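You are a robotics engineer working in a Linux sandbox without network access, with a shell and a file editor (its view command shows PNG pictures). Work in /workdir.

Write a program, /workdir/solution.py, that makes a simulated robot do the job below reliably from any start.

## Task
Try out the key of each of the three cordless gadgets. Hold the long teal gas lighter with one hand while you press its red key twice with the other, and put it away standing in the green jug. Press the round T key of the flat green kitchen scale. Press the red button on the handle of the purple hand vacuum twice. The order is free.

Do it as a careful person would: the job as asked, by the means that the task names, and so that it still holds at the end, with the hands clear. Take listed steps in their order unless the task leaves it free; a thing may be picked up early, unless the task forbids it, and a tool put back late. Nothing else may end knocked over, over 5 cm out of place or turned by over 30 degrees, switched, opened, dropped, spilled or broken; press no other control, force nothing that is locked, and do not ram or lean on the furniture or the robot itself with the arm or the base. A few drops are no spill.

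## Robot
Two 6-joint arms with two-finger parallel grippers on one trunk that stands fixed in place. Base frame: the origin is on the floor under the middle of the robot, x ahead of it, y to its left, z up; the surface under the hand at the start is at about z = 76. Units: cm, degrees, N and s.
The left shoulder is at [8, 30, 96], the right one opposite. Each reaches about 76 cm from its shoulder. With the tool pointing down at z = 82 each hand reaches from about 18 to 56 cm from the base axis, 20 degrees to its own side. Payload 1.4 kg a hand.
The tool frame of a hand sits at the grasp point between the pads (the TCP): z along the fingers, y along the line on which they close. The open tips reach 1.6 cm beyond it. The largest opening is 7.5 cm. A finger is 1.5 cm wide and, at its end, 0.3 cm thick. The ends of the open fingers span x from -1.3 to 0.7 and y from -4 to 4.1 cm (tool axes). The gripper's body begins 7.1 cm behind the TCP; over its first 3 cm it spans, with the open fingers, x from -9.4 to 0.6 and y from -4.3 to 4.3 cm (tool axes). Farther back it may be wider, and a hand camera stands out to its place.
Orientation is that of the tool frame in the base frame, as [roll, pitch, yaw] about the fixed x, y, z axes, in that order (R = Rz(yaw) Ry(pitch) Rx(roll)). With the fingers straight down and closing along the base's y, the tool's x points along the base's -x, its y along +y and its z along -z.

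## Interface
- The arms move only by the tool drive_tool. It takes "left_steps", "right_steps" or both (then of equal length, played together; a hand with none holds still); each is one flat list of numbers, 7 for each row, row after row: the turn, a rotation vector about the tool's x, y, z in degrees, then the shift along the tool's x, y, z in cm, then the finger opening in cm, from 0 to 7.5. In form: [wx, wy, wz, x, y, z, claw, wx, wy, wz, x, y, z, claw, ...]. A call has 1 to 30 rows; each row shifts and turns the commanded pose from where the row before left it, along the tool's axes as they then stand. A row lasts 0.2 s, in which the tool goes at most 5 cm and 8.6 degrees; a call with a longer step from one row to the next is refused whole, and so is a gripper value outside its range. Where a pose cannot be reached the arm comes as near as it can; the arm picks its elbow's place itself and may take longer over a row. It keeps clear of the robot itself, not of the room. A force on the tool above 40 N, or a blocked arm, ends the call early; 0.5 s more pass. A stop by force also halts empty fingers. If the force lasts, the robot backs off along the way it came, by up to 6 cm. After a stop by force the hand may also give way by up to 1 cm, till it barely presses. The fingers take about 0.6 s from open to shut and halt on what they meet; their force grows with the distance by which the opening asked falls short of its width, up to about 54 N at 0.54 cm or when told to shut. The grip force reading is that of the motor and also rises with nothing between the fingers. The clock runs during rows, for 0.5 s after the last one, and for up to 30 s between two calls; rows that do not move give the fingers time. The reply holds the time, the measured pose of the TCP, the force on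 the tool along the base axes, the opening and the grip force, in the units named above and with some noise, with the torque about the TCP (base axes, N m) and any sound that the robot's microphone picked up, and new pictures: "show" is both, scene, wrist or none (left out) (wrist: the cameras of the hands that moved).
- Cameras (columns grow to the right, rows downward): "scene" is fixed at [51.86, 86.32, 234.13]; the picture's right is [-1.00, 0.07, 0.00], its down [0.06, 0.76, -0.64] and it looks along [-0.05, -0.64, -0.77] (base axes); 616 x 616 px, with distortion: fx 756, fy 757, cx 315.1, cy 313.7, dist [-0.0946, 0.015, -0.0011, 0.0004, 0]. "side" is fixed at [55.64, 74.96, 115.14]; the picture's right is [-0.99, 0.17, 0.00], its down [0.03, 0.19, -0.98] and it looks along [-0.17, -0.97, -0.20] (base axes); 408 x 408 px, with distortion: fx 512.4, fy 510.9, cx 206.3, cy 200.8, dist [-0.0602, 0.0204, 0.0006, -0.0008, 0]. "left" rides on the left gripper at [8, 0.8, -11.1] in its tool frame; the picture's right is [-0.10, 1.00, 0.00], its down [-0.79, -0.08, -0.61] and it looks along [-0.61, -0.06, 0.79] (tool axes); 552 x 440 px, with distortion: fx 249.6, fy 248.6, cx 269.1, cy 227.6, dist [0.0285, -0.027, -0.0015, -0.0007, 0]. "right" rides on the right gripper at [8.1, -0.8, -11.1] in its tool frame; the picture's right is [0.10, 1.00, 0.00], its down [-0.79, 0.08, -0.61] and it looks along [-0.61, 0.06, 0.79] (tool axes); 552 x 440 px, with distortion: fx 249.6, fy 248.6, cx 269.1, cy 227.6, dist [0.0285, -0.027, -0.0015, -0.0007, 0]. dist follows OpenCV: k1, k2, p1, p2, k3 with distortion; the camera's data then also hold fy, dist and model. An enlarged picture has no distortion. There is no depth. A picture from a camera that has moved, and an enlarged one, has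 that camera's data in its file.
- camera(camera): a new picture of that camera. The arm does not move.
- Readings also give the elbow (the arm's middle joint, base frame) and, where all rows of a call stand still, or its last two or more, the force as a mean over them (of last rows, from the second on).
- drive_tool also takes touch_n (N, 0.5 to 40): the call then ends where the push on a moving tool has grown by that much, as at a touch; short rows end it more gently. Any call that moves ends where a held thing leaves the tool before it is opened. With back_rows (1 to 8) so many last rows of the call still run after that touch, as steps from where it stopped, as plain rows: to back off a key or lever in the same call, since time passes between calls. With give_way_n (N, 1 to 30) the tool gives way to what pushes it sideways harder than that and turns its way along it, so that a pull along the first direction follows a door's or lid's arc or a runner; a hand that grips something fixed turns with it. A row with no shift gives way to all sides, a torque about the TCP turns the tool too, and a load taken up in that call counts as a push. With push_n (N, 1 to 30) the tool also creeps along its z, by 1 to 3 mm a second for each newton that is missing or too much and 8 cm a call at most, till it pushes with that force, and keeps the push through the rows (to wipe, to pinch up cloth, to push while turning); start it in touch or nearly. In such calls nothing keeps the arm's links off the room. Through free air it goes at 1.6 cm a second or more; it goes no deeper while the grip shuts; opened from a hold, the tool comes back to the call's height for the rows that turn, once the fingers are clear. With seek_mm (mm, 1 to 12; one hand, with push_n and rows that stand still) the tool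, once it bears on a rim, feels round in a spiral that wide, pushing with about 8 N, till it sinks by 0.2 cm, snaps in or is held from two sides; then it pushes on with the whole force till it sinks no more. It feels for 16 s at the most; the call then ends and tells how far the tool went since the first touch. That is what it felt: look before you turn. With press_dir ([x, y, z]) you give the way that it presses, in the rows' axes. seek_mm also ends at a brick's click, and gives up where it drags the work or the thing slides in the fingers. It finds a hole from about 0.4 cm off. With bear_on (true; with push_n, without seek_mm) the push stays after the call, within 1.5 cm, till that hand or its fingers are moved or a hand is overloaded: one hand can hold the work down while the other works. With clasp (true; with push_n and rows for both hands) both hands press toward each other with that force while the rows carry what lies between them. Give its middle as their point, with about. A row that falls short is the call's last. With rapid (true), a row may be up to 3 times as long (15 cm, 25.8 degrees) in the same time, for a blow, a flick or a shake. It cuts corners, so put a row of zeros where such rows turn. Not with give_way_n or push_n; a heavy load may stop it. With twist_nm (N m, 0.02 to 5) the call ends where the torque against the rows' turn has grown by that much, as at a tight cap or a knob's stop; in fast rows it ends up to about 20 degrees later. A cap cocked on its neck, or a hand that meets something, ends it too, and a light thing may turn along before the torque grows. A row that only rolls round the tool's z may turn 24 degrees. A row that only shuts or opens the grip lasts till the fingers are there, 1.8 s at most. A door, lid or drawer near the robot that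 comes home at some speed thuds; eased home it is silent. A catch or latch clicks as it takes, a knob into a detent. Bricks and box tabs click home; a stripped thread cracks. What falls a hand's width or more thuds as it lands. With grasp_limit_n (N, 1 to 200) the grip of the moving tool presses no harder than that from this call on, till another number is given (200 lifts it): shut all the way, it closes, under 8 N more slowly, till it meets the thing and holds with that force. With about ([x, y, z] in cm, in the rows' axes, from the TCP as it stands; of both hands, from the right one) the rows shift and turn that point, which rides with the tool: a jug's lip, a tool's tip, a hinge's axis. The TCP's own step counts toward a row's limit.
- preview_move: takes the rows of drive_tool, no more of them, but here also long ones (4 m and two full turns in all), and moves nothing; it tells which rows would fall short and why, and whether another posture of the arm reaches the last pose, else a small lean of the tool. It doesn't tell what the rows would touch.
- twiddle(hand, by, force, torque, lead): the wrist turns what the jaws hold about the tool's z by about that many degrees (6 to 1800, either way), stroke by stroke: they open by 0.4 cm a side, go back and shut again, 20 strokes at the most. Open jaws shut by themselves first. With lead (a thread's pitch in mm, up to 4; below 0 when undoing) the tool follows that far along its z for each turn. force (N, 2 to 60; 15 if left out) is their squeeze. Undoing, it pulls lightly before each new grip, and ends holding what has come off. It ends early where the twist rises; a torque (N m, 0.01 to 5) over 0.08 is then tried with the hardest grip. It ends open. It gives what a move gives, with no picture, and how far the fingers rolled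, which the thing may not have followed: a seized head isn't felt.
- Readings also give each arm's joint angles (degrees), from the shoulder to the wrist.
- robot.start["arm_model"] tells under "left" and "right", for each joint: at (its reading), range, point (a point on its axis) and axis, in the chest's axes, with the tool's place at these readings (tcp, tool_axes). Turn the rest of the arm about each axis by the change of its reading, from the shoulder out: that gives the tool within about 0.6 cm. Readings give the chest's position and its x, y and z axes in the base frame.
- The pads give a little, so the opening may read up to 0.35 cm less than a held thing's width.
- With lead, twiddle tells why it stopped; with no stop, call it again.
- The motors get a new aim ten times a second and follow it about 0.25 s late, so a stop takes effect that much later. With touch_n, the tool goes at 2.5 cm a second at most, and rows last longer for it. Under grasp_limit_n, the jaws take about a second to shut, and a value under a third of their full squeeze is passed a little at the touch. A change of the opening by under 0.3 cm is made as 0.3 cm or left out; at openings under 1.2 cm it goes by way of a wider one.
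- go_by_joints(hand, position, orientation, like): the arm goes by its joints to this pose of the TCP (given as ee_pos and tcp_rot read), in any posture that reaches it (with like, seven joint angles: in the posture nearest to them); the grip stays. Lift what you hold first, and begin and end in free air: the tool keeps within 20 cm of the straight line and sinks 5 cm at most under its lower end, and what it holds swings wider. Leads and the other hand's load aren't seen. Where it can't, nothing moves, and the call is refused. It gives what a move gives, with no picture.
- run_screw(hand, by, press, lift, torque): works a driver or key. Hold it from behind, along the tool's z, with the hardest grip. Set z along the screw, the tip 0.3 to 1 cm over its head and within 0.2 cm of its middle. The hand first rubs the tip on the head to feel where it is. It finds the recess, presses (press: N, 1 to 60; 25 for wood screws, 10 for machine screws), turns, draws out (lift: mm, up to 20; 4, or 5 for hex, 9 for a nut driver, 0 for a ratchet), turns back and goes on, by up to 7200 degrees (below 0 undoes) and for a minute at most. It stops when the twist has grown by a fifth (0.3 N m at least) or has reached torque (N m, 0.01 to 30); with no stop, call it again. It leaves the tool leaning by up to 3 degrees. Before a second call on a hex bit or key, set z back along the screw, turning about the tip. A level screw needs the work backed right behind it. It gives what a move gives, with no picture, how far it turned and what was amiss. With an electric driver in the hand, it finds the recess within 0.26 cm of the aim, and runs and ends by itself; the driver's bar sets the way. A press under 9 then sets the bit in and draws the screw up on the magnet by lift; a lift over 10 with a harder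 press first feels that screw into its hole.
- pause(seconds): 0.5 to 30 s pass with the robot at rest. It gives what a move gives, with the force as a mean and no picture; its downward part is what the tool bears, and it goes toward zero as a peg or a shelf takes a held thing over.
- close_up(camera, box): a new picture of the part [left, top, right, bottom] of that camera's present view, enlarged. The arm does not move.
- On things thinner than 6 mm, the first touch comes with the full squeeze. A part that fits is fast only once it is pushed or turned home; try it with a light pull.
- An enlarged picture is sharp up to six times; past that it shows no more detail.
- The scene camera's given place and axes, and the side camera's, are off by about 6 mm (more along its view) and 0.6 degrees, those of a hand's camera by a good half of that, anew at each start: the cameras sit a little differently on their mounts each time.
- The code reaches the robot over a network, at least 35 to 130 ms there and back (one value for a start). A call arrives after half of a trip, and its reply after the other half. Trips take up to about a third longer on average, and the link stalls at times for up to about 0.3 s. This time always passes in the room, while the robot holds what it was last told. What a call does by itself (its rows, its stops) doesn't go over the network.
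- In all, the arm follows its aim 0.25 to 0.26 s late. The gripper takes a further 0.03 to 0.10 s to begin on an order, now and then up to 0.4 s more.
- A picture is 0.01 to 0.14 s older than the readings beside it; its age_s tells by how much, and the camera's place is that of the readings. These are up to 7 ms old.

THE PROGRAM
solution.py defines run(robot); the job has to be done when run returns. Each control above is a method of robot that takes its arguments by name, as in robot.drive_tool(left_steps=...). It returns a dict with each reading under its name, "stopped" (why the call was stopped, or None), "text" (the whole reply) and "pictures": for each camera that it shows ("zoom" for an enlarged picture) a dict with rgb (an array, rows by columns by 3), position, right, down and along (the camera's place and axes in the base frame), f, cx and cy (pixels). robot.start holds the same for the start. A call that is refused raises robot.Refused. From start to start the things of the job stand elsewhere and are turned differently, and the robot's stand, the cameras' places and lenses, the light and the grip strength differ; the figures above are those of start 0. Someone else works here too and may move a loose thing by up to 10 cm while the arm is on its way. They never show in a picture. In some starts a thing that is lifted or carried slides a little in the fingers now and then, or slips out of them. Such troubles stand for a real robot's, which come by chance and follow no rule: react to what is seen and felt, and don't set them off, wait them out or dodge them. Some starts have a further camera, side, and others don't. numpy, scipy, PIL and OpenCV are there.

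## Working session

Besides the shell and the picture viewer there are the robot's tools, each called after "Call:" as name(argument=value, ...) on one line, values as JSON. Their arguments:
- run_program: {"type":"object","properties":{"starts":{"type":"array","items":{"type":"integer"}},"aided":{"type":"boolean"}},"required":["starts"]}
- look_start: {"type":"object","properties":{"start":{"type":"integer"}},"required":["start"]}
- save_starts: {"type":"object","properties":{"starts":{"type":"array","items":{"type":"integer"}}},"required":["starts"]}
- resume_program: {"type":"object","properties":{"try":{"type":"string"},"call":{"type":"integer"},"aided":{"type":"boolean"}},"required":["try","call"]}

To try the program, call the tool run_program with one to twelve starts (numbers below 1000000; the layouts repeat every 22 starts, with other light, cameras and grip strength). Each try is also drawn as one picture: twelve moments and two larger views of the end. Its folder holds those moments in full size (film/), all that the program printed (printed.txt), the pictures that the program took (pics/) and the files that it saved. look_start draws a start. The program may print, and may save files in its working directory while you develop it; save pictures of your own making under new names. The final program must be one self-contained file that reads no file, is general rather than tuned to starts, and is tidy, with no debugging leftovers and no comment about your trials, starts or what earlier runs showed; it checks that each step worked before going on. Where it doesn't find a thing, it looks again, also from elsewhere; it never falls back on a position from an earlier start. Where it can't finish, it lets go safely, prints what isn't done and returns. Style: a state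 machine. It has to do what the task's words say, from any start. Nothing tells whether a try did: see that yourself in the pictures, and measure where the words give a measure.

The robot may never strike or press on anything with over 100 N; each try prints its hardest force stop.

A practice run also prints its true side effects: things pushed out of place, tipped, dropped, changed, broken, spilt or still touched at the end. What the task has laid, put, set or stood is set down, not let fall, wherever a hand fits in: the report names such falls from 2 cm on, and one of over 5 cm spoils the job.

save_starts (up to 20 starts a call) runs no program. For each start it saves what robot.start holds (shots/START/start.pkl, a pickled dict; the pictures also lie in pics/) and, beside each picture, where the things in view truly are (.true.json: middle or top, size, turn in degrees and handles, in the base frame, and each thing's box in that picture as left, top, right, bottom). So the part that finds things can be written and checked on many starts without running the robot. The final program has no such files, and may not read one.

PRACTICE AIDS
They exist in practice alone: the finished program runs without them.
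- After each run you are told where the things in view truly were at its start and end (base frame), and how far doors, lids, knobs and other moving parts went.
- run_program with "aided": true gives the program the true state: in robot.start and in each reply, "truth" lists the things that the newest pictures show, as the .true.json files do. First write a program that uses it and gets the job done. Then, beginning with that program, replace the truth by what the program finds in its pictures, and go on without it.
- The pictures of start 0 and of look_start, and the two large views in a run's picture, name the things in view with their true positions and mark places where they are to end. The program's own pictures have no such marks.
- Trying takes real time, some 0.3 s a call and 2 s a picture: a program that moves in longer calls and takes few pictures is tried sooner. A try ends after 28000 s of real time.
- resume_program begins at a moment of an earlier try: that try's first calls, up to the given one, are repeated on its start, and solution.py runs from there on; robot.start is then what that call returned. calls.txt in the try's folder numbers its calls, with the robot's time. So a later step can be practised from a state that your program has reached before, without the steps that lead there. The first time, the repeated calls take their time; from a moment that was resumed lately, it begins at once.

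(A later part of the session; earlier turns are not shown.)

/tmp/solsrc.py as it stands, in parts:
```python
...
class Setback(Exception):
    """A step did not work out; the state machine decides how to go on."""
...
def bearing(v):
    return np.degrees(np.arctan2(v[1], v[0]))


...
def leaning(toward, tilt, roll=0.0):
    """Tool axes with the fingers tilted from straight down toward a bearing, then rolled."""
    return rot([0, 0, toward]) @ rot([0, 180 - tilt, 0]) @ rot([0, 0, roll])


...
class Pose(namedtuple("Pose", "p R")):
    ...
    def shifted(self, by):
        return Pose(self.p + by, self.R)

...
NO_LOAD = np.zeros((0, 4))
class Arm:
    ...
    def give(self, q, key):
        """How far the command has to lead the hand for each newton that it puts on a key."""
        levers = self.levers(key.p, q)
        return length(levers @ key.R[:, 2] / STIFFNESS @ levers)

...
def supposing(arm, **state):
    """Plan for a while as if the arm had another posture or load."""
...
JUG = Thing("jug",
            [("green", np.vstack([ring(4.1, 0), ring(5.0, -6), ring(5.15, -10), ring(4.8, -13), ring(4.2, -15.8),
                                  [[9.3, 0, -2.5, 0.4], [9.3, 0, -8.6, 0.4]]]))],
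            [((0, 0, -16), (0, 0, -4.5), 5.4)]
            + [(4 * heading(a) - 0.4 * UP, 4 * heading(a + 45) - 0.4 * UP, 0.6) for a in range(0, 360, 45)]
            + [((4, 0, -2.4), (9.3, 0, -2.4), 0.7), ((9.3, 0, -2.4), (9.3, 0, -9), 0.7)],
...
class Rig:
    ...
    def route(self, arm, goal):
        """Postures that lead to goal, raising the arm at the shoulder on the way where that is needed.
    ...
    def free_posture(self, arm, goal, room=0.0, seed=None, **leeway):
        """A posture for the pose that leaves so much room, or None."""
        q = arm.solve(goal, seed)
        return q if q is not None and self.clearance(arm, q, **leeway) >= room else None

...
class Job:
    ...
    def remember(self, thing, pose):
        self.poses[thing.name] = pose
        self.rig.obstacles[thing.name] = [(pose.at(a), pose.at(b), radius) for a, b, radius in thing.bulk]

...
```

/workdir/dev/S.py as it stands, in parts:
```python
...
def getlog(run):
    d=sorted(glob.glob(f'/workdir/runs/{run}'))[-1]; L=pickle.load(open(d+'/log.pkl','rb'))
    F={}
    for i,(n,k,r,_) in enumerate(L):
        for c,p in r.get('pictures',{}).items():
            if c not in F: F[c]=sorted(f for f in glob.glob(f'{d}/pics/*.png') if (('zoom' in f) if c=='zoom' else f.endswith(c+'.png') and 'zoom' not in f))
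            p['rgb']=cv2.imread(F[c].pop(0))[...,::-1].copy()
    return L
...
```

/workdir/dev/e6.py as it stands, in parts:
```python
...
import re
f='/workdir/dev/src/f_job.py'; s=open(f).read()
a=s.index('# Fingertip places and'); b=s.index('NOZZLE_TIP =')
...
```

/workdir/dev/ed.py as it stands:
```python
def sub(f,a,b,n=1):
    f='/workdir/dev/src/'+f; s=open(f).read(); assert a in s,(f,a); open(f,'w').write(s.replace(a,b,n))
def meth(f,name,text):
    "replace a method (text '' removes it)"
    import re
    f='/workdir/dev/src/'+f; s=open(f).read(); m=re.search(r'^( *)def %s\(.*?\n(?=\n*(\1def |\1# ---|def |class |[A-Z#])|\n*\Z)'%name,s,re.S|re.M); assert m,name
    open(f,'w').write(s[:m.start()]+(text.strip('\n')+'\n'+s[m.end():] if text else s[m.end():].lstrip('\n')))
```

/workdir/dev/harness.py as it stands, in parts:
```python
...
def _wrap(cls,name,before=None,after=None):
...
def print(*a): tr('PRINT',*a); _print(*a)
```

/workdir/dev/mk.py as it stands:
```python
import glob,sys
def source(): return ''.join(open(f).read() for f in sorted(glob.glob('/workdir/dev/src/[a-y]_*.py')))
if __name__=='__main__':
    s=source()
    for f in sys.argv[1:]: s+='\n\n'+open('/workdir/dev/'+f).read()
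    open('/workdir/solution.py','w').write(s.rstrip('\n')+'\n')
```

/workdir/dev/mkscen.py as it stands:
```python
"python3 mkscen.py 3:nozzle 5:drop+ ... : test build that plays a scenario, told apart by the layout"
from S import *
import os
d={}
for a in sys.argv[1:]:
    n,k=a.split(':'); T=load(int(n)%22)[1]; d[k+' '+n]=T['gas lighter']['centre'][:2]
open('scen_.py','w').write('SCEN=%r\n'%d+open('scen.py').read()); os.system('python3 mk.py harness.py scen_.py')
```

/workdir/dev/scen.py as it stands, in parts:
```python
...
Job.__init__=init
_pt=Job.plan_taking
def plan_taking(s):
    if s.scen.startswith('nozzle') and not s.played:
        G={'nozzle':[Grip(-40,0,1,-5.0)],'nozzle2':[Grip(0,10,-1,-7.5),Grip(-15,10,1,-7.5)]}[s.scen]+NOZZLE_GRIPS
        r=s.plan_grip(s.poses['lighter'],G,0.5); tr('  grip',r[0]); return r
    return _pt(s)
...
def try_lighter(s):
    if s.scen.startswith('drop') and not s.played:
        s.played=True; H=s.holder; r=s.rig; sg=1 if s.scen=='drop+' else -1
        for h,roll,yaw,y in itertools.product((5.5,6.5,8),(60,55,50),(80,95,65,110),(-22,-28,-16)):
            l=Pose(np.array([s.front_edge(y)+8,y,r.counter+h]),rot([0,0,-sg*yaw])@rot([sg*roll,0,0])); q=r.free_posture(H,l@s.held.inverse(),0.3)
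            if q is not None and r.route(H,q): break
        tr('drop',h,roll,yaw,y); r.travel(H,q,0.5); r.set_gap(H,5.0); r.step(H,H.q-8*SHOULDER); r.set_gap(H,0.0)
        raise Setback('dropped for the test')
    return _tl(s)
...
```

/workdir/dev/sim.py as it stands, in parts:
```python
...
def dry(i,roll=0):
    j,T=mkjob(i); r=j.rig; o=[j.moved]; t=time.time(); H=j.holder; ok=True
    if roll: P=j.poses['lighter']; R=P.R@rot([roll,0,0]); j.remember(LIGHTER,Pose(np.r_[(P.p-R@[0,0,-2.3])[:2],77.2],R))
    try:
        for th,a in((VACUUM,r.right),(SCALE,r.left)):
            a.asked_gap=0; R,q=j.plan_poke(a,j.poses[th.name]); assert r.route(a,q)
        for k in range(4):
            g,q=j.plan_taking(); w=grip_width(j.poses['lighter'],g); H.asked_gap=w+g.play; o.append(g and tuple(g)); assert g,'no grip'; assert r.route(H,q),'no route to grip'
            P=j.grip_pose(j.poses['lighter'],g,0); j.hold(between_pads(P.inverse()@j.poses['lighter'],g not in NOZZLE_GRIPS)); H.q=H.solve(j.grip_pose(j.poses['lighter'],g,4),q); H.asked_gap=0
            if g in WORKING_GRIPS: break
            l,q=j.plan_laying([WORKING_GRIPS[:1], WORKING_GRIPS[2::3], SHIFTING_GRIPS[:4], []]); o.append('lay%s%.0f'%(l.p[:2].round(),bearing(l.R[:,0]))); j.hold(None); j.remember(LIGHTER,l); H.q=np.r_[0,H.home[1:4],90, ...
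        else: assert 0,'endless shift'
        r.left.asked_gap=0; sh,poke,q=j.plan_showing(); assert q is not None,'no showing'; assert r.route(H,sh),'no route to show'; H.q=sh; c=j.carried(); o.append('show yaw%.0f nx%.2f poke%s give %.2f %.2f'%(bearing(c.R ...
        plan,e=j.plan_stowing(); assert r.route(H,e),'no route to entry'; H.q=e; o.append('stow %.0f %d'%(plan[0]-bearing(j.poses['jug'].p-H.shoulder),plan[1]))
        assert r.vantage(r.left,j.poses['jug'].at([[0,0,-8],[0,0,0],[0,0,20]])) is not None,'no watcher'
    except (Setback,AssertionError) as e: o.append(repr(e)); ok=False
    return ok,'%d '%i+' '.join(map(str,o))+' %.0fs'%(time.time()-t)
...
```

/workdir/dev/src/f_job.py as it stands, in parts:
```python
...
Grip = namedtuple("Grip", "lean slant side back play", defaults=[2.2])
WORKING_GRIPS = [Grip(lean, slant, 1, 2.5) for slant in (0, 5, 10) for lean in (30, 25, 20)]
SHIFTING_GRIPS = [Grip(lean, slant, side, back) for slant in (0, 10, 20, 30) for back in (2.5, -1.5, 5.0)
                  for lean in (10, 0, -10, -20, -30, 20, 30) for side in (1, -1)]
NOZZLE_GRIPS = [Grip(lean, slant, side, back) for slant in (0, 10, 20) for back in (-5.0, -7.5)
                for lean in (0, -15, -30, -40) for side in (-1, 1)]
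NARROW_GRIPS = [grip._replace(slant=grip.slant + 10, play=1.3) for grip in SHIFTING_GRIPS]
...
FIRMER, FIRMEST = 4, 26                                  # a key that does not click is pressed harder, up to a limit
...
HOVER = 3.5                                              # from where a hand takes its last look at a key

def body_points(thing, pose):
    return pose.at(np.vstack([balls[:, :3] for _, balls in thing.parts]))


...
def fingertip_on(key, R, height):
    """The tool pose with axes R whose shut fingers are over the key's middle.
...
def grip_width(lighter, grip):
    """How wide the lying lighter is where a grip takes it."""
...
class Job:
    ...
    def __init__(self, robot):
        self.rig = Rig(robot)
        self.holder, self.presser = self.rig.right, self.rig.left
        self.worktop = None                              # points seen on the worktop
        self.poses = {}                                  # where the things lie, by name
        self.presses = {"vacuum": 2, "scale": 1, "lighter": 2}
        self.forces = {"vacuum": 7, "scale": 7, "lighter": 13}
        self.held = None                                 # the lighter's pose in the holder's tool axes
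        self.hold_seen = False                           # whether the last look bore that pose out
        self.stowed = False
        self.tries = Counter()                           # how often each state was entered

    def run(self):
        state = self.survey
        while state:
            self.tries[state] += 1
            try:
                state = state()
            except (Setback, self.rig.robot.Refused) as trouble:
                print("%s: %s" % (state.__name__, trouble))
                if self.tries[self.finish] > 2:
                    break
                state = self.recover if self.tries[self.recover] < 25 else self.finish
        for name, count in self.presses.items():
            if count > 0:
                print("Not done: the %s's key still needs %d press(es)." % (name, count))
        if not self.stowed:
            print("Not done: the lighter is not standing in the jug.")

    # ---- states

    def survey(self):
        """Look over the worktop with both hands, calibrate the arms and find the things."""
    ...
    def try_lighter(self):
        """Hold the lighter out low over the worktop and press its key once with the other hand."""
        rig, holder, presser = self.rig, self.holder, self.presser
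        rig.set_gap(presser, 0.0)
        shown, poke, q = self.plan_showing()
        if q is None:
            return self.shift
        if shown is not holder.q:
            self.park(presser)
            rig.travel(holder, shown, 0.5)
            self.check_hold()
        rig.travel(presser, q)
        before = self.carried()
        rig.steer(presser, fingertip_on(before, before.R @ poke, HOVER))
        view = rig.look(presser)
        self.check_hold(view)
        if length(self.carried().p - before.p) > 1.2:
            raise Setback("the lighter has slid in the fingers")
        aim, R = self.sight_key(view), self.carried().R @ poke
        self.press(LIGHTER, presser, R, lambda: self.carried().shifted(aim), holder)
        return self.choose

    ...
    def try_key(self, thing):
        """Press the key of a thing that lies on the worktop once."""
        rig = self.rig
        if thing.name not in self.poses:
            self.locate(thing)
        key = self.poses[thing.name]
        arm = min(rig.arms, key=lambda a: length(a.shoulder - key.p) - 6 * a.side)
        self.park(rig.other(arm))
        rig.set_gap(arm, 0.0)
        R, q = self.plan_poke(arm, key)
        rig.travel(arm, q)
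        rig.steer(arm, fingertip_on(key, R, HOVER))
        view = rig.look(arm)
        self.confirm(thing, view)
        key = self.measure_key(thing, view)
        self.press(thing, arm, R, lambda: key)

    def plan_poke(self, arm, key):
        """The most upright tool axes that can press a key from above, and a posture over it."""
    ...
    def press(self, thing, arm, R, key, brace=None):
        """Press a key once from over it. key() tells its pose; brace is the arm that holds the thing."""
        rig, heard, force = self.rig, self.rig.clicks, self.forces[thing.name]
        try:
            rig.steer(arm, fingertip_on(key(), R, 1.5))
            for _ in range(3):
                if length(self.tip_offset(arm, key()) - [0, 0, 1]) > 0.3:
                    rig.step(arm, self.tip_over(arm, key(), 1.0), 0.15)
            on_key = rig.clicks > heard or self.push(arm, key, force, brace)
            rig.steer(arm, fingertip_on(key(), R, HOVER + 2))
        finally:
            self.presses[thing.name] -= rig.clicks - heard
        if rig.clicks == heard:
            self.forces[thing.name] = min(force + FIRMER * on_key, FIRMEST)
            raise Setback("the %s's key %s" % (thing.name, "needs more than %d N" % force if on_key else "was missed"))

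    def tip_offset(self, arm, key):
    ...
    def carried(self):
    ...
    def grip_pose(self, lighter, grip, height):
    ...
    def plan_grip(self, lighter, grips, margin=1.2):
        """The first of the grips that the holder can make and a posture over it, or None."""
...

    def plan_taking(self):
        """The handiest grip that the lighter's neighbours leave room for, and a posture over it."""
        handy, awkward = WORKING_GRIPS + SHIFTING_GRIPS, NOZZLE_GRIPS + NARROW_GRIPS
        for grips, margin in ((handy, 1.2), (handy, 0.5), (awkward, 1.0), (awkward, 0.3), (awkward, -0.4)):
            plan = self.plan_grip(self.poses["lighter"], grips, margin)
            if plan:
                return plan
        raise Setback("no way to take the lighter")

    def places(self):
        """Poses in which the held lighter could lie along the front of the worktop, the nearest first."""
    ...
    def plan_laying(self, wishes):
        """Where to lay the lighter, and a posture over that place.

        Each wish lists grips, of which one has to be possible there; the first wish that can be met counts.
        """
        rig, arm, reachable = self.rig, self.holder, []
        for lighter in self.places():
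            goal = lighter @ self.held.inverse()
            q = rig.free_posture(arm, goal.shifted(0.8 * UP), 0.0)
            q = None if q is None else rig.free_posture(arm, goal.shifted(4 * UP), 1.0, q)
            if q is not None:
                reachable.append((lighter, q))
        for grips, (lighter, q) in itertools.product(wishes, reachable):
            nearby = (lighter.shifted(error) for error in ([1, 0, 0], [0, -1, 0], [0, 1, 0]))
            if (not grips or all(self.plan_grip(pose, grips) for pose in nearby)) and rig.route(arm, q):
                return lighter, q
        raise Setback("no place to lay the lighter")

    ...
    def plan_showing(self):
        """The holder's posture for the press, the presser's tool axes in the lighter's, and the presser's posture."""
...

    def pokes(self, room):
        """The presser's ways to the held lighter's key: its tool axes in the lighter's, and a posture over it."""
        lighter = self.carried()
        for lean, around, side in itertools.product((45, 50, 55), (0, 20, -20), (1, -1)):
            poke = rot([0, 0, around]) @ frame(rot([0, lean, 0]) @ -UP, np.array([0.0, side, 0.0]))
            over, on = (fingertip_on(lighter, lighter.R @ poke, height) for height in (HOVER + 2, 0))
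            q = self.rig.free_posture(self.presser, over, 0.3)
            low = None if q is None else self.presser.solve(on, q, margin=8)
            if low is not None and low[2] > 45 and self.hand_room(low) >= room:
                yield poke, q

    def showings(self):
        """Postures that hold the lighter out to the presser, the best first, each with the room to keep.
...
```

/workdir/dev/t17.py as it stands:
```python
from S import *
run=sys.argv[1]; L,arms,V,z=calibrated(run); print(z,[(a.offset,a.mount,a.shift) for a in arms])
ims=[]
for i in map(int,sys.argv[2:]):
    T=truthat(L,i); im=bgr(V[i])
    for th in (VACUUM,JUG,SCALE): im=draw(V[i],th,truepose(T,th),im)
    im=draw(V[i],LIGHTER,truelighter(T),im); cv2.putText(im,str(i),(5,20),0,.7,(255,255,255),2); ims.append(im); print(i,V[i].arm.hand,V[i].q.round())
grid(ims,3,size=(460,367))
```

```bash
cd /workdir/dev; export OMP_NUM_THREADS=1 OPENBLAS_NUM_THREADS=1; for s in 3 9; do echo "#### $s"; sed -n '/pick_up/,$p' /workdir/runs/024_start$s/trace.txt | grep -v jug | head -24 | cut -c1-220; done; for s in 5 17; do echo "#### $s"; sed -n '/try_lighter/,$p' /workdir/runs/024_start$s/trace.txt | grep -v " jug" | cut -c1-220 | head -64; done
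```

```text
#### 3
[31] == pick_up t=38
[38]     fit lighter 1 [[24, 24], [24, 24]]
[38]   at lighter [ 52.11 -26.58  79.97] yaw -71 up [ 0. -0.  1.] | err [0.11 0.12 0.17] true (-71.0, 0)
[38]   grip Grip(lean=0, slant=0, side=1, back=-5.0, play=2.2)
[43]     fit lighter 1 [[5, 15], [24, 24]]
[43]   at lighter [ 52.14 -26.79  79.81] yaw -71 up [ 0. -0.  1.] | err [ 0.14 -0.09  0.01] true (-71.0, 0)
[48] PRINT pick_up: the fingers did not close on the lighter
[48] == recover t=71
[52] == pick_up t=77
[59]     fit lighter 1 [[24, 24], [24, 24]]
[59]   at lighter [ 52.17 -26.59  79.98] yaw -70 up [ 0. -0.  1.] | err [0.07 0.11 0.18] true (-71.0, 0)
[59]   grip Grip(lean=0, slant=0, side=1, back=-5.0, play=2.2)
[64]     fit lighter 1 [[5, 14], [24, 24]]
[64]   at lighter [ 52.19 -26.64  79.81] yaw -70 up [ 0. -0.  1.] | err [0.09 0.06 0.01] true (-71.0, 0)
[70] PRINT pick_up: the fingers did not close on the lighter
[70] == recover t=105
[75] == pick_up t=112
[82]     fit lighter 1 [[24, 24], [24, 24]]
[82]   at lighter [ 52.32 -26.5   79.98] yaw -69 up [ 0. -0.  1.] | err [0.02 0.1  0.18] true (-70.0, 0)
[82]   grip Grip(lean=0, slant=0, side=1, back=-5.0, play=2.2)
[87]     fit lighter 1 [[5, 14], [24, 24]]
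[87]   at lighter [ 52.36 -26.6   79.81] yaw -68 up [ 0. -0.  1.] | err [0.06 0.   0.01] true (-70.0, 0)
[93] PRINT pick_up: the fingers did not close on the lighter
[93] == recover t=139
#### 9
[31] == pick_up t=36
[38]     fit lighter 1 [[24, 24], [24, 24]]
[38]   at lighter [ 51.61 -19.51  79.97] yaw -102 up [0.01 0.01 1.  ] | err [0.11 0.09 0.17] true (-103.0, 0)
[38]   grip Grip(lean=0, slant=10, side=-1, back=-7.5, play=2.2)
[43]     fit lighter 1 [[12, 12], [24, 24]]
[43]   at lighter [ 51.52 -19.54  79.88] yaw -104 up [0.01 0.   1.  ] | err [0.02 0.06 0.08] true (-103.0, 0)
[53]     fit lighter 1 [[12, 12], [24, 24]]
[53]   hold [ 7.53  0.4  -1.29] [  -0.15   17.1  -178.61] gap 0.86 lighter [ 51.43 -19.45  83.8 ] yaw -104 up [ 0.02 -0.01  1.  ] | err [ 0.12 -0.05  0.1 ] true (-104.0, 1)
[53] == shift t=75
[56]     fit lighter 1 [[12, 12], [24, 24]]
[56]   hold [ 7.49  0.41 -1.32] [  -0.99   17.44 -178.79] gap 0.86 lighter [ 48.99 -20.08  83.72] yaw -80 up [ 0.01 -0.    1.  ] | err [0.09 0.02 0.02] true (-79.0, 1)
[60]   at lighter [ 49.25 -20.    79.98] yaw -80 up [0. 0. 1.] | err [0.15 0.   0.18] true (-79.0, 0)
[61] == pick_up t=89
[68]     fit lighter 1 [[24, 24], [24, 24]]
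[68]   at lighter [ 49.13 -20.01  80.02] yaw -79 up [ 0. -0.  1.] | err [ 0.03 -0.01  0.22] true (-79.0, 0)
[68]   grip Grip(lean=30, slant=0, side=1, back=2.5, play=2.2)
[73]     fit lighter 1 [[24, 24], [24, 24]]
[73]   at lighter [ 48.91 -19.94  79.85] yaw -79 up [ 0. -0.  1.] | err [-0.19  0.06  0.05] true (-79.0, 0)
[83]     fit lighter 1 [[12, 12], [24, 24]]
[83]   hold [ 3.24 -0.01 -0.08] [ -1.34 -31.6    0.76] gap 2.33 lighter [ 49.07 -20.2   84.14] yaw -80 up [ 0.03 -0.03  1.  ] | err [-0.13 -0.    0.04] true (-79.0, 0)
[83] == try_lighter t=123
[91]     fit lighter 1 [[12, 12], [24, 24]]
[91]   hold [2.85 0.05 0.51] [ -0.35 -27.31  -0.11] gap 2.33 lighter [ 53.52 -12.03  83.78] yaw 84 up [-0.75  0.06  0.66] | err [ 0.22  0.1  -0.08] true (80.0, 49)
[97]     fit lighter 1 [[6, 6], [24, 24]]
#### 5
[57] PRINT try_lighter: dropped for the test
[57] == recover t=88
[58] == pick_up t=90
[65]     fit lighter 1 [[24, 24], [24, 24]]
[65]   at lighter [ 59.32 -22.62  79.91] yaw -98 up [ 0. -0.  1.] | err [ 0.02 -0.32  0.11] true (-99.0, 0)
[65]   grip Grip(lean=10, slant=30, side=1, back=5.0, play=1.3)
[70]     fit lighter 1 [[17, 17], [24, 24]]
[70]   at lighter [ 58.95 -22.57  79.85] yaw -98 up [ 0. -0.  1.] | err [-0.35 -0.27  0.05] true (-99.0, 0)
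[80]     fit lighter 1 [[12, 12], [24, 24]]
[80]   hold [ 5.13 -0.09  0.62] [ -1.9  -12.28  -0.12] gap 2.3 lighter [ 58.16 -22.45  83.21] yaw -96 up [-0.47  0.01  0.88] | err [-0.24 -0.47  0.16] true (-97.0, 30)
[80] == shift t=122
[83]     fit lighter 1 [[12, 12], [24, 24]]
[83]   hold [ 5.12 -0.08  0.48] [ -1.86 -13.89  -0.22] gap 2.3 lighter [ 53.26 -23.87  83.73] yaw -80 up [ 0.01 -0.03  1.  ] | err [-0.23 -0.37  0.23] true (-80.0, 2)
[87]   at lighter [ 53.39 -24.    79.88] yaw -80 up [0. 0. 1.] | err [-0.51 -0.1   0.08] true (-80.0, 0)
[88] == pick_up t=138
[95]     fit lighter 1 [[24, 24], [24, 24]]
[95]   at lighter [ 53.9  -24.16  79.92] yaw -80 up [ 0. -0.  1.] | err [ 0.   -0.26  0.12] true (-80.0, 0)
[95]   grip Grip(lean=30, slant=0, side=1, back=2.5, play=2.2)
[100]     fit lighter 1 [[24, 24], [24, 24]]
[100]   at lighter [ 53.45 -24.13  79.86] yaw -80 up [ 0. -0.  1.] | err [-0.45 -0.23  0.06] true (-80.0, 0)
[110]     fit lighter 1 [[12, 12], [24, 24]]
[110]   hold [ 3.11 -0.02 -0.09] [ -1.18 -31.37   0.61] gap 2.3 lighter [ 53.6  -24.07  83.87] yaw -81 up [ 0.01 -0.03  1.  ] | err [-0.4  -0.37  0.07] true (-80.0, 1)
[110] == try_lighter t=170
[118]     fit lighter 1 [[12, 12], [24, 24]]
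[118]   hold [3.02 0.03 0.33] [ -0.51 -28.75  -0.07] gap 2.3 lighter [ 53.85 -12.55  83.76] yaw 83 up [-0.74  0.09  0.66] | err [-0.05 -0.32  0.09] true (79.0, 49)
[124]     fit lighter 1 [[6, 6], [24, 24]]
[124]     fit lighter 1 [[13, 13], [24, 24]]
[124]     fit lighter 1 [[6, 6], [24, 24]]
[124]   hold [3.01 0.05 0.39] [  1.29 -32.03  -1.15] gap 2.3 lighter [ 53.91 -12.54  83.73] yaw 81 up [-0.72  0.15  0.68] | err [-0.1  -0.31  0.07] true (79.0, 49)
[125]     fit lighter 2 [[25, 25], [48, 48]]
[125]   sight [ 0.12 -0.29  0.03]
[126]     off [-0.1   0.05  1.63] F [-6.8, 3.6, -0.2] clicks 0 now [-0.0, -0.0, -0.0]
[127]     off [-0.17 -0.24  1.01] F [-5.5, 2.8, 0.5] clicks 0 now [-0.0, -0.0, -0.0]
[127]    push 13 give 0.53 ('0.46', array([34., 59., 56., 18., 63.,  3.]), array([  7.,  38., 124., -36.,  73.,  99.]))
[128]   ! None ['heard: click']
[128]     off [ 0.03 -0.13 -0.81] F [-14.7, 4.8, 9.1] clicks 1 now [-0.0, -0.0, 0.34]
[129]     off [0.78 0.78 1.38] F [-1.8, 1.2, -1.4] clicks 1 now [-0.0, -0.0, -0.0]
[130]     off [ 2.59 -0.79  4.2 ] F [5.4, -2.7, -0.4] clicks 1 now [-0.0, -0.0, -0.0]
[130] == try_lighter t=218
[136]     fit lighter 1 [[6, 6], [24, 24]]
[136]     fit lighter 1 [[13, 13], [24, 24]]
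[136]     fit lighter 1 [[7, 7], [24, 24]]
[136]   hold [2.99 0.11 0.37] [  1.04 -32.56  -0.8 ] gap 2.3 lighter [ 53.96 -12.84  83.55] yaw 80 up [-0.71  0.16  0.68] | err [-0.15 -0.21  0.09] true (79.0, 48)
[137]     fit lighter 2 [[24, 26], [48, 48]]
[137]   sight [ 0.15 -0.37 -0.01]
[138]     off [-0.16  0.    1.5 ] F [-6.5, 3.8, -0.4] clicks 1 now [-0.0, -0.0, -0.0]
[139]     off [-0.13 -0.42  1.03] F [1.5, 0.0, 1.4] clicks 1 now [-0.0, -0.0, -0.0]
[140]     off [0.09 0.18 1.02] F [2.8, -1.6, 1.2] clicks 1 now [-0.0, -0.0, -0.0]
[140]    push 13 give 0.53 ('0.46', array([34., 61., 54., 21., 62.,  3.]), array([  7.,  38., 124., -36.,  73.,  99.]))
[141]   ! None ['heard: click']
[141]     off [ 0.14  0.31 -0.76] F [-7.2, 1.5, 9.7] clicks 2 now [-0.0, -0.0, 0.33]
[142]     off [0.35 1.3  1.31] F [9.5, -7.0, -2.3] clicks 2 now [-0.0, -0.0, -0.0]
[143]     off [ 2.54 -0.94  4.48] F [4.5, -2.4, -1.3] clicks 2 now [-0.0, -0.0, -0.0]
[143] == stow t=238
[155]     fit lighter 1 [[12, 12], [24, 24]]
[155]     fit lighter 1 [[18, 18], [24, 24]]
[155]     fit lighter 1 [[12, 12], [24, 24]]
[155]   hold [3.52 0.02 0.99] [ -0.43 -34.2   -0.72] gap 2.3 lighter [ 45.33 -51.84 110.14] yaw -24 up [-0.88  0.46 -0.14] | err [ 0.28 -0.52  0.29] true (-17.0, 98)
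[162]     fit lighter 1 [[12, 12], [24, 24]]
[162]     fit lighter 1 [[18, 18], [24, 24]]
[162]     fit lighter 1 [[12, 12], [24, 24]]
[162]   hold [3.5 0.  1. ] [ -0.82 -34.    -0.64] gap 2.3 lighter [ 45.06 -51.8  109.95] yaw -25 up [-0.88  0.45 -0.12] | err [ 0.31 -0.59  0.3 ] true (-18.0, 96)
[173]     fit lighter 1 [[12, 12], [24, 24]]
[173]     fit lighter 1 [[18, 18], [24, 24]]
#### 17
[55] PRINT try_lighter: a move ended early: stopped in row 6 (right hand): the held thing left the tool; the commanded pose is now the measured one
[55] == recover t=86
[56] == pick_up t=88
[64]     fit lighter 1 [[24, 24], [0, 24]]
[64]   at lighter [ 44.02 -22.04  77.35] yaw 80 up [-0.99  0.17  0.  ] | err [-0.08 -0.    0.15] true (81.0, 90)
[64]   grip Grip(lean=30, slant=0, side=1, back=2.5, play=2.2)
[69]     fit lighter 1 [[24, 24], [24, 24]]
[69]   at lighter [ 43.96 -21.85  77.25] yaw 80 up [-0.98  0.17  0.  ] | err [-0.14  0.19  0.05] true (81.0, 90)
[82]     fit lighter 1 [[12, 12], [24, 24]]
[82]   hold [ 1.44 -2.5   2.37] [-88.34 -22.64 -23.87] gap 2.94 lighter [ 43.71 -21.88  80.89] yaw 81 up [-0.99  0.16 -0.01] | err [ 0.    0.25 -0.01] true (80.0, 90)
[82] == try_lighter t=126
[86]     fit lighter 1 [[12, 12], [24, 24]]
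[86]   hold [ 1.4  -2.49  2.54] [-88.64 -23.33 -23.95] gap 2.94 lighter [ 46.29 -12.22  84.15] yaw 79 up [-0.97  0.18  0.17] | err [-0.12  0.31 -0.23] true (79.0, 79)
[92]     fit lighter 1 [[12, 12], [24, 24]]
[92]     fit lighter 1 [[20, 23], [24, 24]]
[92]     fit lighter 1 [[12, 12], [24, 24]]
[92]   hold [ 1.35 -2.51  2.61] [-88.69 -24.01 -24.71] gap 2.94 lighter [ 46.16 -12.16  84.05] yaw 80 up [-0.97  0.18  0.17] | err [-0.16  0.27 -0.33] true (79.0, 79)
[93]     fit lighter 2 [[31, 36], [48, 48]]
[93]   sight [ 0.43 -0.83  0.82]
[94]     off [0.07 0.18 1.38] F [-2.2, 3.0, 1.0] clicks 0 now [-0.0, -0.0, -0.0]
[95]     off [0.09 0.34 1.03] F [-2.5, 2.7, 1.5] clicks 0 now [-0.0, -0.0, -0.0]
[96]     off [0.03 0.15 0.97] F [-1.6, 0.7, 0.7] clicks 0 now [-0.0, -0.0, -0.0]
[96]    push 13 give 0.56 ('0.59', array([ 45.,  40., 114., -46.,  79., -11.]), array([  4.,  39.,  91.,  48.,  59., 107.]))
[97]   ! None ['heard: click']
[97]     off [ 0.16  0.05 -0.93] F [-10.9, 4.3, 3.5] clicks 1 now [-0.0, -0.0, 0.4]
[98]     off [0.24 0.84 2.26] F [0.2, -0.7, -2.5] clicks 1 now [-0.0, -0.0, -0.0]
[99]     off [ 2.61 -0.82  4.54] F [1.5, -3.7, -1.5] clicks 1 now [-0.0, -0.0, -0.0]
[99] == try_lighter t=155
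[105]     fit lighter 1 [[12, 12], [24, 24]]
[105]     fit lighter 1 [[21, 23], [24, 24]]
[105]     fit lighter 1 [[12, 12], [24, 24]]
[105]   hold [ 1.34 -2.45  2.57] [-88.39 -24.78 -24.55] gap 2.94 lighter [ 46.27 -12.07  83.92] yaw 79 up [-0.96  0.19  0.18] | err [-0.15  0.46 -0.26] true (79.0, 79)
[106]     fit lighter 2 [[32, 36], [48, 48]]
[106]   sight [ 0.51 -1.03  0.71]
[107]     off [0.09 0.61 1.62] F [-1.6, 1.3, 2.2] clicks 1 now [-0.0, -0.0, -0.0]
[108]     off [0.09 0.34 1.03] F [-2.1, 3.0, 1.9] clicks 1 now [-0.0, -0.0, -0.0]
[109]     off [0.04 0.06 0.92] F [0.4, 0.7, 0.5] clicks 1 now [-0.0, -0.0, -0.0]
[109]    push 13 give 0.56 ('0.59', array([ 44.,  40., 113., -47.,  78., -10.]), array([  4.,  40.,  90.,  48.,  60., 107.]))
[110]   ! None ['heard: click']
[110]     off [ 0.28 -0.03 -0.77] F [-12.7, 4.9, 3.9] clicks 2 now [-0.0, -0.0, 0.4]
[111]     off [0.15 0.89 2.4 ] F [0.4, -0.3, -2.4] clicks 2 now [-0.0, -0.0, -0.0]
[112]     off [ 2.81 -0.72  4.48] F [1.0, -2.9, -2.7] clicks 2 now [-0.0, -0.0, -0.0]
[112] == stow t=174
[123]     fit lighter 1 [[12, 12], [24, 24]]
[123]     fit lighter 1 [[20, 24], [11, 20]]
[123]     fit lighter 1 [[12, 12], [24, 24]]
[123]   hold [ 1.21 -2.38  2.72] [-88.97 -22.9  -21.85] gap 2.94 lighter [ 55.54 -51.14 111.33] yaw -14 up [-0.35 -0.94 -0.01] | err [ 0.49 -0.27  0.03] true (-24.0, 90)
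[130]     fit lighter 1 [[12, 12], [24, 24]]
[130]     fit lighter 1 [[21, 24], [10, 19]]
[130]     fit lighter 1 [[12, 12], [24, 24]]
[130]   hold [ 1.18 -2.45  2.71] [-88.98 -22.08 -20.67] gap 2.94 lighter [ 55.31 -51.4  110.33] yaw -18 up [-0.35 -0.94 -0.  ] | err [ 0.56 -0.33  0.23] true (-26.0, 89)
[141]     fit lighter 1 [[12, 12], [24, 24]]
[141]     fit lighter 1 [[18, 18], [7, 13]]
[141]     fit lighter 1 [[12, 12], [24, 24]]
[141]   hold [ 1.05 -2.45  2.82] [-88.41 -23.45 -22.59] gap 2.94 lighter [ 57.24 -52.01  97.03] yaw -24 up [-0.35 -0.94  0.01] | err [ 0.69 -0.34  0.12] true (-27.0, 89)
[150] == verify t=231
[153] == finish t=237
```

```bash
cd /workdir/dev; export OMP_NUM_THREADS=1 OPENBLAS_NUM_THREADS=1; cat > t34.py <<'E'
from S import *
L=getlog('024_start3')
for i in list(range(41,53))+list(range(66,73)): 
    r=L[i][2]; print(i,L[i][0],r.get('right_finger_gap'),r.get('right_ee_pos'),r.get('right_contact_force'),r.get('heard'))
E
python3 t34.py; grep -n "out of sight" -B10 /workdir/runs/024_start3/trace.txt | cut -c1-200;  python3 t17.py 024_start3 38 43 64 | tail -3
```

```text
41 drive_tool 3.25 [53.42, -31.66, 82.24] [-0.4, 0.1, 1.1] None
42 pause 3.25 [53.42, -31.66, 82.23] [0.5, -0.1, 1.5] None
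43 camera None None None None
44 drive_tool 3.25 [53.45, -31.88, 80.73] [-1.1, 1.5, 1.0] None
45 drive_tool 3.25 [53.34, -32.01, 79.32] [-0.7, 1.3, 1.9] None
46 drive_tool 3.25 [53.47, -32.03, 78.56] [0.5, 1.4, 1.2] None
47 drive_tool 2.24 [53.51, -32.02, 78.53] [0.7, 0.6, 2.2] None
48 drive_tool 2.22 [53.52, -32.02, 78.52] [1.3, 0.7, 2.3] None
49 pause 2.22 [53.52, -32.02, 78.52] [0.8, 1.1, 2.4] None
50 drive_tool 4.22 [53.36, -32.04, 78.32] [-4.9, -0.2, 0.9] None
51 drive_tool 4.22 [53.03, -32.1, 78.89] [0.3, -0.2, -1.9] None
52 drive_tool 4.22 [53.48, -31.79, 81.14] [0.3, 0.3, -0.7] None
66 drive_tool 3.23 [53.47, -31.69, 79.3] [1.3, -0.5, 0.8] None
67 drive_tool 3.23 [53.65, -31.69, 78.6] [-2.8, 1.2, 1.8] None
68 drive_tool 3.23 [53.73, -31.65, 78.39] [0.7, -0.5, 0.9] None
69 drive_tool 2.26 [53.73, -31.66, 78.34] [2.3, 0.4, 1.1] None
70 drive_tool 2.22 [53.72, -31.66, 78.34] [3.4, -0.1, 2.3] None
71 pause 2.22 [53.72, -31.66, 78.34] [2.8, 0.2, 1.5] None
72 drive_tool 4.22 [53.69, -31.66, 78.31] [2.7, 0.0, 1.7] None
86-[207] == recover t=320
87-[212] == pick_up t=327
88-[216]     fit jug 1 [[13, 14]]
89-[216]   at jug [ 52.7  -51.75  92.14] yaw -172 up [ 0.01 -0.    1.  ] | err [0.66 0.38 0.14] true -176.0
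90-[219]     fit lighter 1 [[24, 24], [24, 24]]
91-[219]   at lighter [ 53.14 -26.16  79.96] yaw -64 up [ 0.01 -0.01  1.  ] | err [0.14 0.14 0.16] true (-65.0, 0)
92-[219]   grip Grip(lean=0, slant=0, side=1, back=-5.0, play=2.2)
93-[224]     fit lighter 1 [[4, 13], [16, 24]]
94-[227]     fit lighter 1 [[24, 24], [24, 24]]
95-[227]   at lighter [ 53.09 -26.2   79.98] yaw -64 up [ 0.01 -0.01  1.  ] | err [0.09 0.1  0.18] true (-65.0, 0)
96:[227] PRINT pick_up: the lighter was out of sight
38 right [ 3.  4. 95. 56. 88. -0.]
43 right [   3.   49.   70.   60.   90. -103.]
64 right [   3.   50.   70.   60.   90. -103.]
```

View /workdir/dev/m1.png

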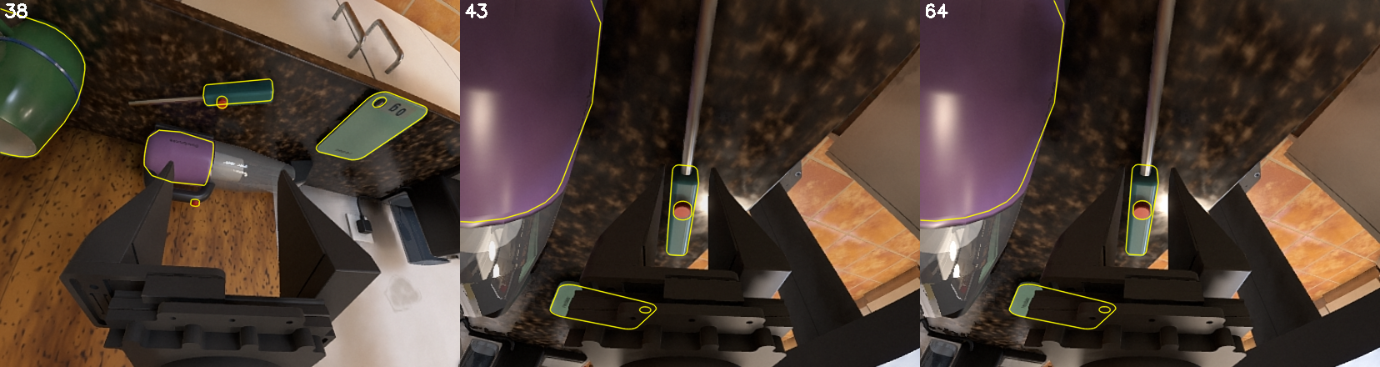

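```bash
cd /workdir/dev; export OMP_NUM_THREADS=1 OPENBLAS_NUM_THREADS=1; cat > e7.py <<'E'
from ed import *
sub('f_job.py','for back in (-5.0, -7.5)','for back in (-6.5, -8.5)')
sub('f_job.py','''def body_points(thing, pose):''','''def nth(options, n):
    """The n-th of the options, going round if there are fewer; None if there are none."""
    some = list(itertools.islice(options, n + 1))
    return some[n % len(some)] if some else None


def body_points(thing, pose):''')
sub('f_job.py','''        self.tries = Counter()                           # how often each state was entered
''','''        self.tries = Counter()                           # how often each state was entered
        self.variant = 0                                 # which of its possible plans the present state takes
''')
meth('f_job.py','run','''
    def run(self):
        state, failures = self.survey, Counter()
        while state:
            self.tries[state] += 1
            self.variant = max(failures[state] - 1, 0)   # a plan that failed twice running is changed
            try:
                following = state()
                failures[state] = 0
            except (Setback, self.rig.robot.Refused) as trouble:
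                print("%s: %s" % (state.__name__, trouble))
                failures[state] += 1
                following = self.recover if self.tries[self.recover] < 25 else self.finish
            state = following if failures[self.finish] < 3 else None
        for name, count in self.presses.items():
            if count > 0:
                print("Not done: the %s's key still needs %d press(es)." % (name, count))
        if not self.stowed:
            print("Not done: the lighter is not standing in the jug.")
''')
sub('f_job.py','''        R, q = self.plan_poke(arm, key)
''','''        plan = nth(self.top_pokes(arm, key), self.variant)
        if plan is None:
            raise Setback("the %s's key is out of reach" % thing.name)
        R, q = plan
''')
meth('f_job.py','plan_poke','''
    def top_pokes(self, arm, key):
        """Tool axes that can press a key from above, the most upright first, each with a posture over it."""
        rig, toward = self.rig, bearing(key.p - arm.shoulder)
        for tilt, turn, roll in itertools.product(range(15, 66, 5), (0, 15, -15), (90 * arm.side, -90 * arm.side)):
            R = leaning(toward + turn, tilt, roll)
            q = rig.free_posture(arm, fingertip_on(key, R, HOVER + 3), 1.0)
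            low = None if q is None else rig.free_posture(arm, fingertip_on(key, R, 0), -1.4, q)
            if low is not None and min(q[2], low[2]) > 75 - 0.7 * tilt:
                yield R, q
''')
sub('f_job.py','''        if rig.clicks == heard:
            self.forces[thing.name] = min(force + FIRMER * on_key, FIRMEST)
            raise Setback("the %s's key %s" % (thing.name, "needs more than %d N" % force if on_key else "was missed"))
''','''        if rig.clicks == heard:
            self.forces[thing.name] = min(force + FIRMER * on_key, FIRMEST)
            raise Setback("the %s's key %s" % (thing.name, "did not click at %d N" % force if on_key else "was missed"))
''')
meth('f_job.py','plan_grip','''
    def takings(self, lighter, grips, margin=1.2):
        """Those of the grips that the holder can make, each with a posture over it."""
        rig, arm = self.rig, self.holder
        for grip in grips:
            if lighter.R[2, 2] < 0.7 and abs(grip.back) < 2:         # a pad would bear on the key
                continue
            low, high = (self.grip_pose(lighter, grip, height) for height in (0, 6))
            with supposing(arm, load=NO_LOAD, asked_gap=grip_width(lighter, grip) + grip.play):
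                q = rig.free_posture(arm, low, ignore=["lighter"], margin=margin)
                q = None if q is None else rig.free_posture(arm, high, 0.0, q, margin=margin)
            if q is not None:
                yield grip, q
''')
meth('f_job.py','plan_taking','''
    def plan_taking(self):
        """The handiest grip that the lighter's neighbours leave room for, and a posture over it."""
        handy, awkward = WORKING_GRIPS + SHIFTING_GRIPS, NOZZLE_GRIPS + NARROW_GRIPS
        wishes = (handy, 1.2), (handy, 0.5), (awkward, 1.0), (awkward, 0.3), (awkward, -0.4)
        plan = nth((plan for wish in wishes for plan in self.takings(self.poses["lighter"], *wish)), 3 * self.variant)
        if plan is None:
            raise Setback("no way to take the lighter")
        return plan
''')
sub('f_job.py','all(self.plan_grip(pose, grips) for pose in nearby)','all(any(self.takings(pose, grips)) for pose in nearby)')
meth('f_job.py','plan_showing','''
    def meetings(self):
        """Ways to press the held lighter's key: the holder's posture, then what side_pokes gives."""
        for shown, room in self.showings():
            with supposing(self.holder, q=shown):
                pokes = sorted(self.side_pokes(room), key=lambda poke: self.presser.give(poke[1], self.carried()))
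            with supposing(self.presser, q=self.presser.parked):
                possible = pokes and (shown is self.holder.q or self.rig.route(self.holder, shown))
            if possible:
                yield shown, *nth(pokes, self.variant)
''')
sub('f_job.py','def pokes(self, room):','def side_pokes(self, room):')
sub('f_job.py','''        shown, poke, q = self.plan_showing()
        if q is None:
            return self.shift
''','''        plan = nth(self.meetings(), self.variant)
        if plan is None:
            return self.shift
        shown, poke, q = plan
''')
E
python3 e7.py; python3 - <<'E'
s=open('/workdir/dev/sim.py').read()
s=s.replace("R,q=j.plan_poke(a,j.poses[th.name])","R,q=next(j.top_pokes(a,j.poses[th.name]))")
s=s.replace("sh,poke,q=j.plan_showing(); assert q is not None,'no showing';","m=nth(j.meetings(),0); assert m,'no showing'; sh,poke,q=m;")
open('/workdir/dev/sim.py','w').write(s)
s=open('/workdir/dev/scen.py').read()
s=s.replace("Grip(-40,0,1,-5.0)","Grip(-40,0,1,-6.5),Grip(-30,0,1,-6.5),Grip(-15,0,1,-6.5),Grip(0,0,1,-6.5)").replace("-7.5","-8.5").replace("s.plan_grip(s.poses['lighter'],G,0.5)","nth(s.takings(s.poses['lighter'],G,0.5),3*s.variant)")
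open('/workdir/dev/scen.py','w').write(s)
E
python3 sim.py 2013 0 9 | cut -c1-250; sed -n '/def press/,/def tip_offset/p' src/f_job.py
```

```text
2013 lighter[ 8. -2.] (10, 20, 1, 5.0, 1.3) lay[ 52. -24.]70 (30, 0, 1, 2.5, 2.2) show yaw80 nx-0.75 poke[-0.7  0.2 -0.7] give 0.63 0.43 stow 0 8 4s
0  (20, 10, 1, 2.5, 2.2) show yaw80 nx-0.75 poke[-0.8  0.  -0.6] give 0.69 0.39 stow 0 8 1s
9  (0, 0, 1, 2.5, 2.2) lay[ 51. -20.]-80 (30, 0, 1, 2.5, 2.2) show yaw80 nx-0.75 poke[-0.7  0.2 -0.7] give 0.63 0.43 stow 0 8 3s
    def press(self, thing, arm, R, key, brace=None):
        """Press a key once from over it. key() tells its pose; brace is the arm that holds the thing."""
        rig, heard, force = self.rig, self.rig.clicks, self.forces[thing.name]
        try:
            rig.steer(arm, fingertip_on(key(), R, 1.5))
            for _ in range(3):
                if length(self.tip_offset(arm, key()) - [0, 0, 1]) > 0.3:
                    rig.step(arm, self.tip_over(arm, key(), 1.0), 0.15)
            on_key = rig.clicks > heard or self.push(arm, key, force, brace)
            rig.steer(arm, fingertip_on(key(), R, HOVER + 2))
        finally:
            self.presses[thing.name] -= rig.clicks - heard
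        if rig.clicks == heard:
            self.forces[thing.name] = min(force + FIRMER * on_key, FIRMEST)
            raise Setback("the %s's key %s" % (thing.name, "did not click at %d N" % force if on_key else "was missed"))

    def tip_offset(self, arm, key):
```

```bash
cd /workdir/dev; export OMP_NUM_THREADS=1 OPENBLAS_NUM_THREADS=1; sed -i 's/(60,55,50),(80,95,65,110)/(80,75,70,65,60),(80,95,65,110)/; s/product((5.5,6.5,8)/product((4.5,5.5,6.5,8)/' scen.py; cat >> scen.py <<'E'
def _jug(s):
    if s.scen.startswith('jug') and not s.played:
        s.played=True; s.remember(JUG,s.poses['jug'].shifted({'jugx':np.array([-6.,3,0]),'jugy':np.array([1.,6,0])}[s.scen])); s.presses['lighter']=0
_wrap(Job,'stow',before=_jug)
_wrap(Job,'pick_up',before=lambda s: s.scen.startswith('jug') and s.presses.update(lighter=0))
E
python3 mkscen.py 41:nozzle 49:drop+ 43:jugx 44:jugy 55:drop+; head -1 scen_.py
```

```text
SCEN={'nozzle 41': [47.9, -14.6], 'drop+ 49': [51.7, -31.9], 'jugx 43': [47.7, -23.6], 'jugy 44': [51.7, -24.2], 'drop+ 55': [52.8, -23.4]}
```

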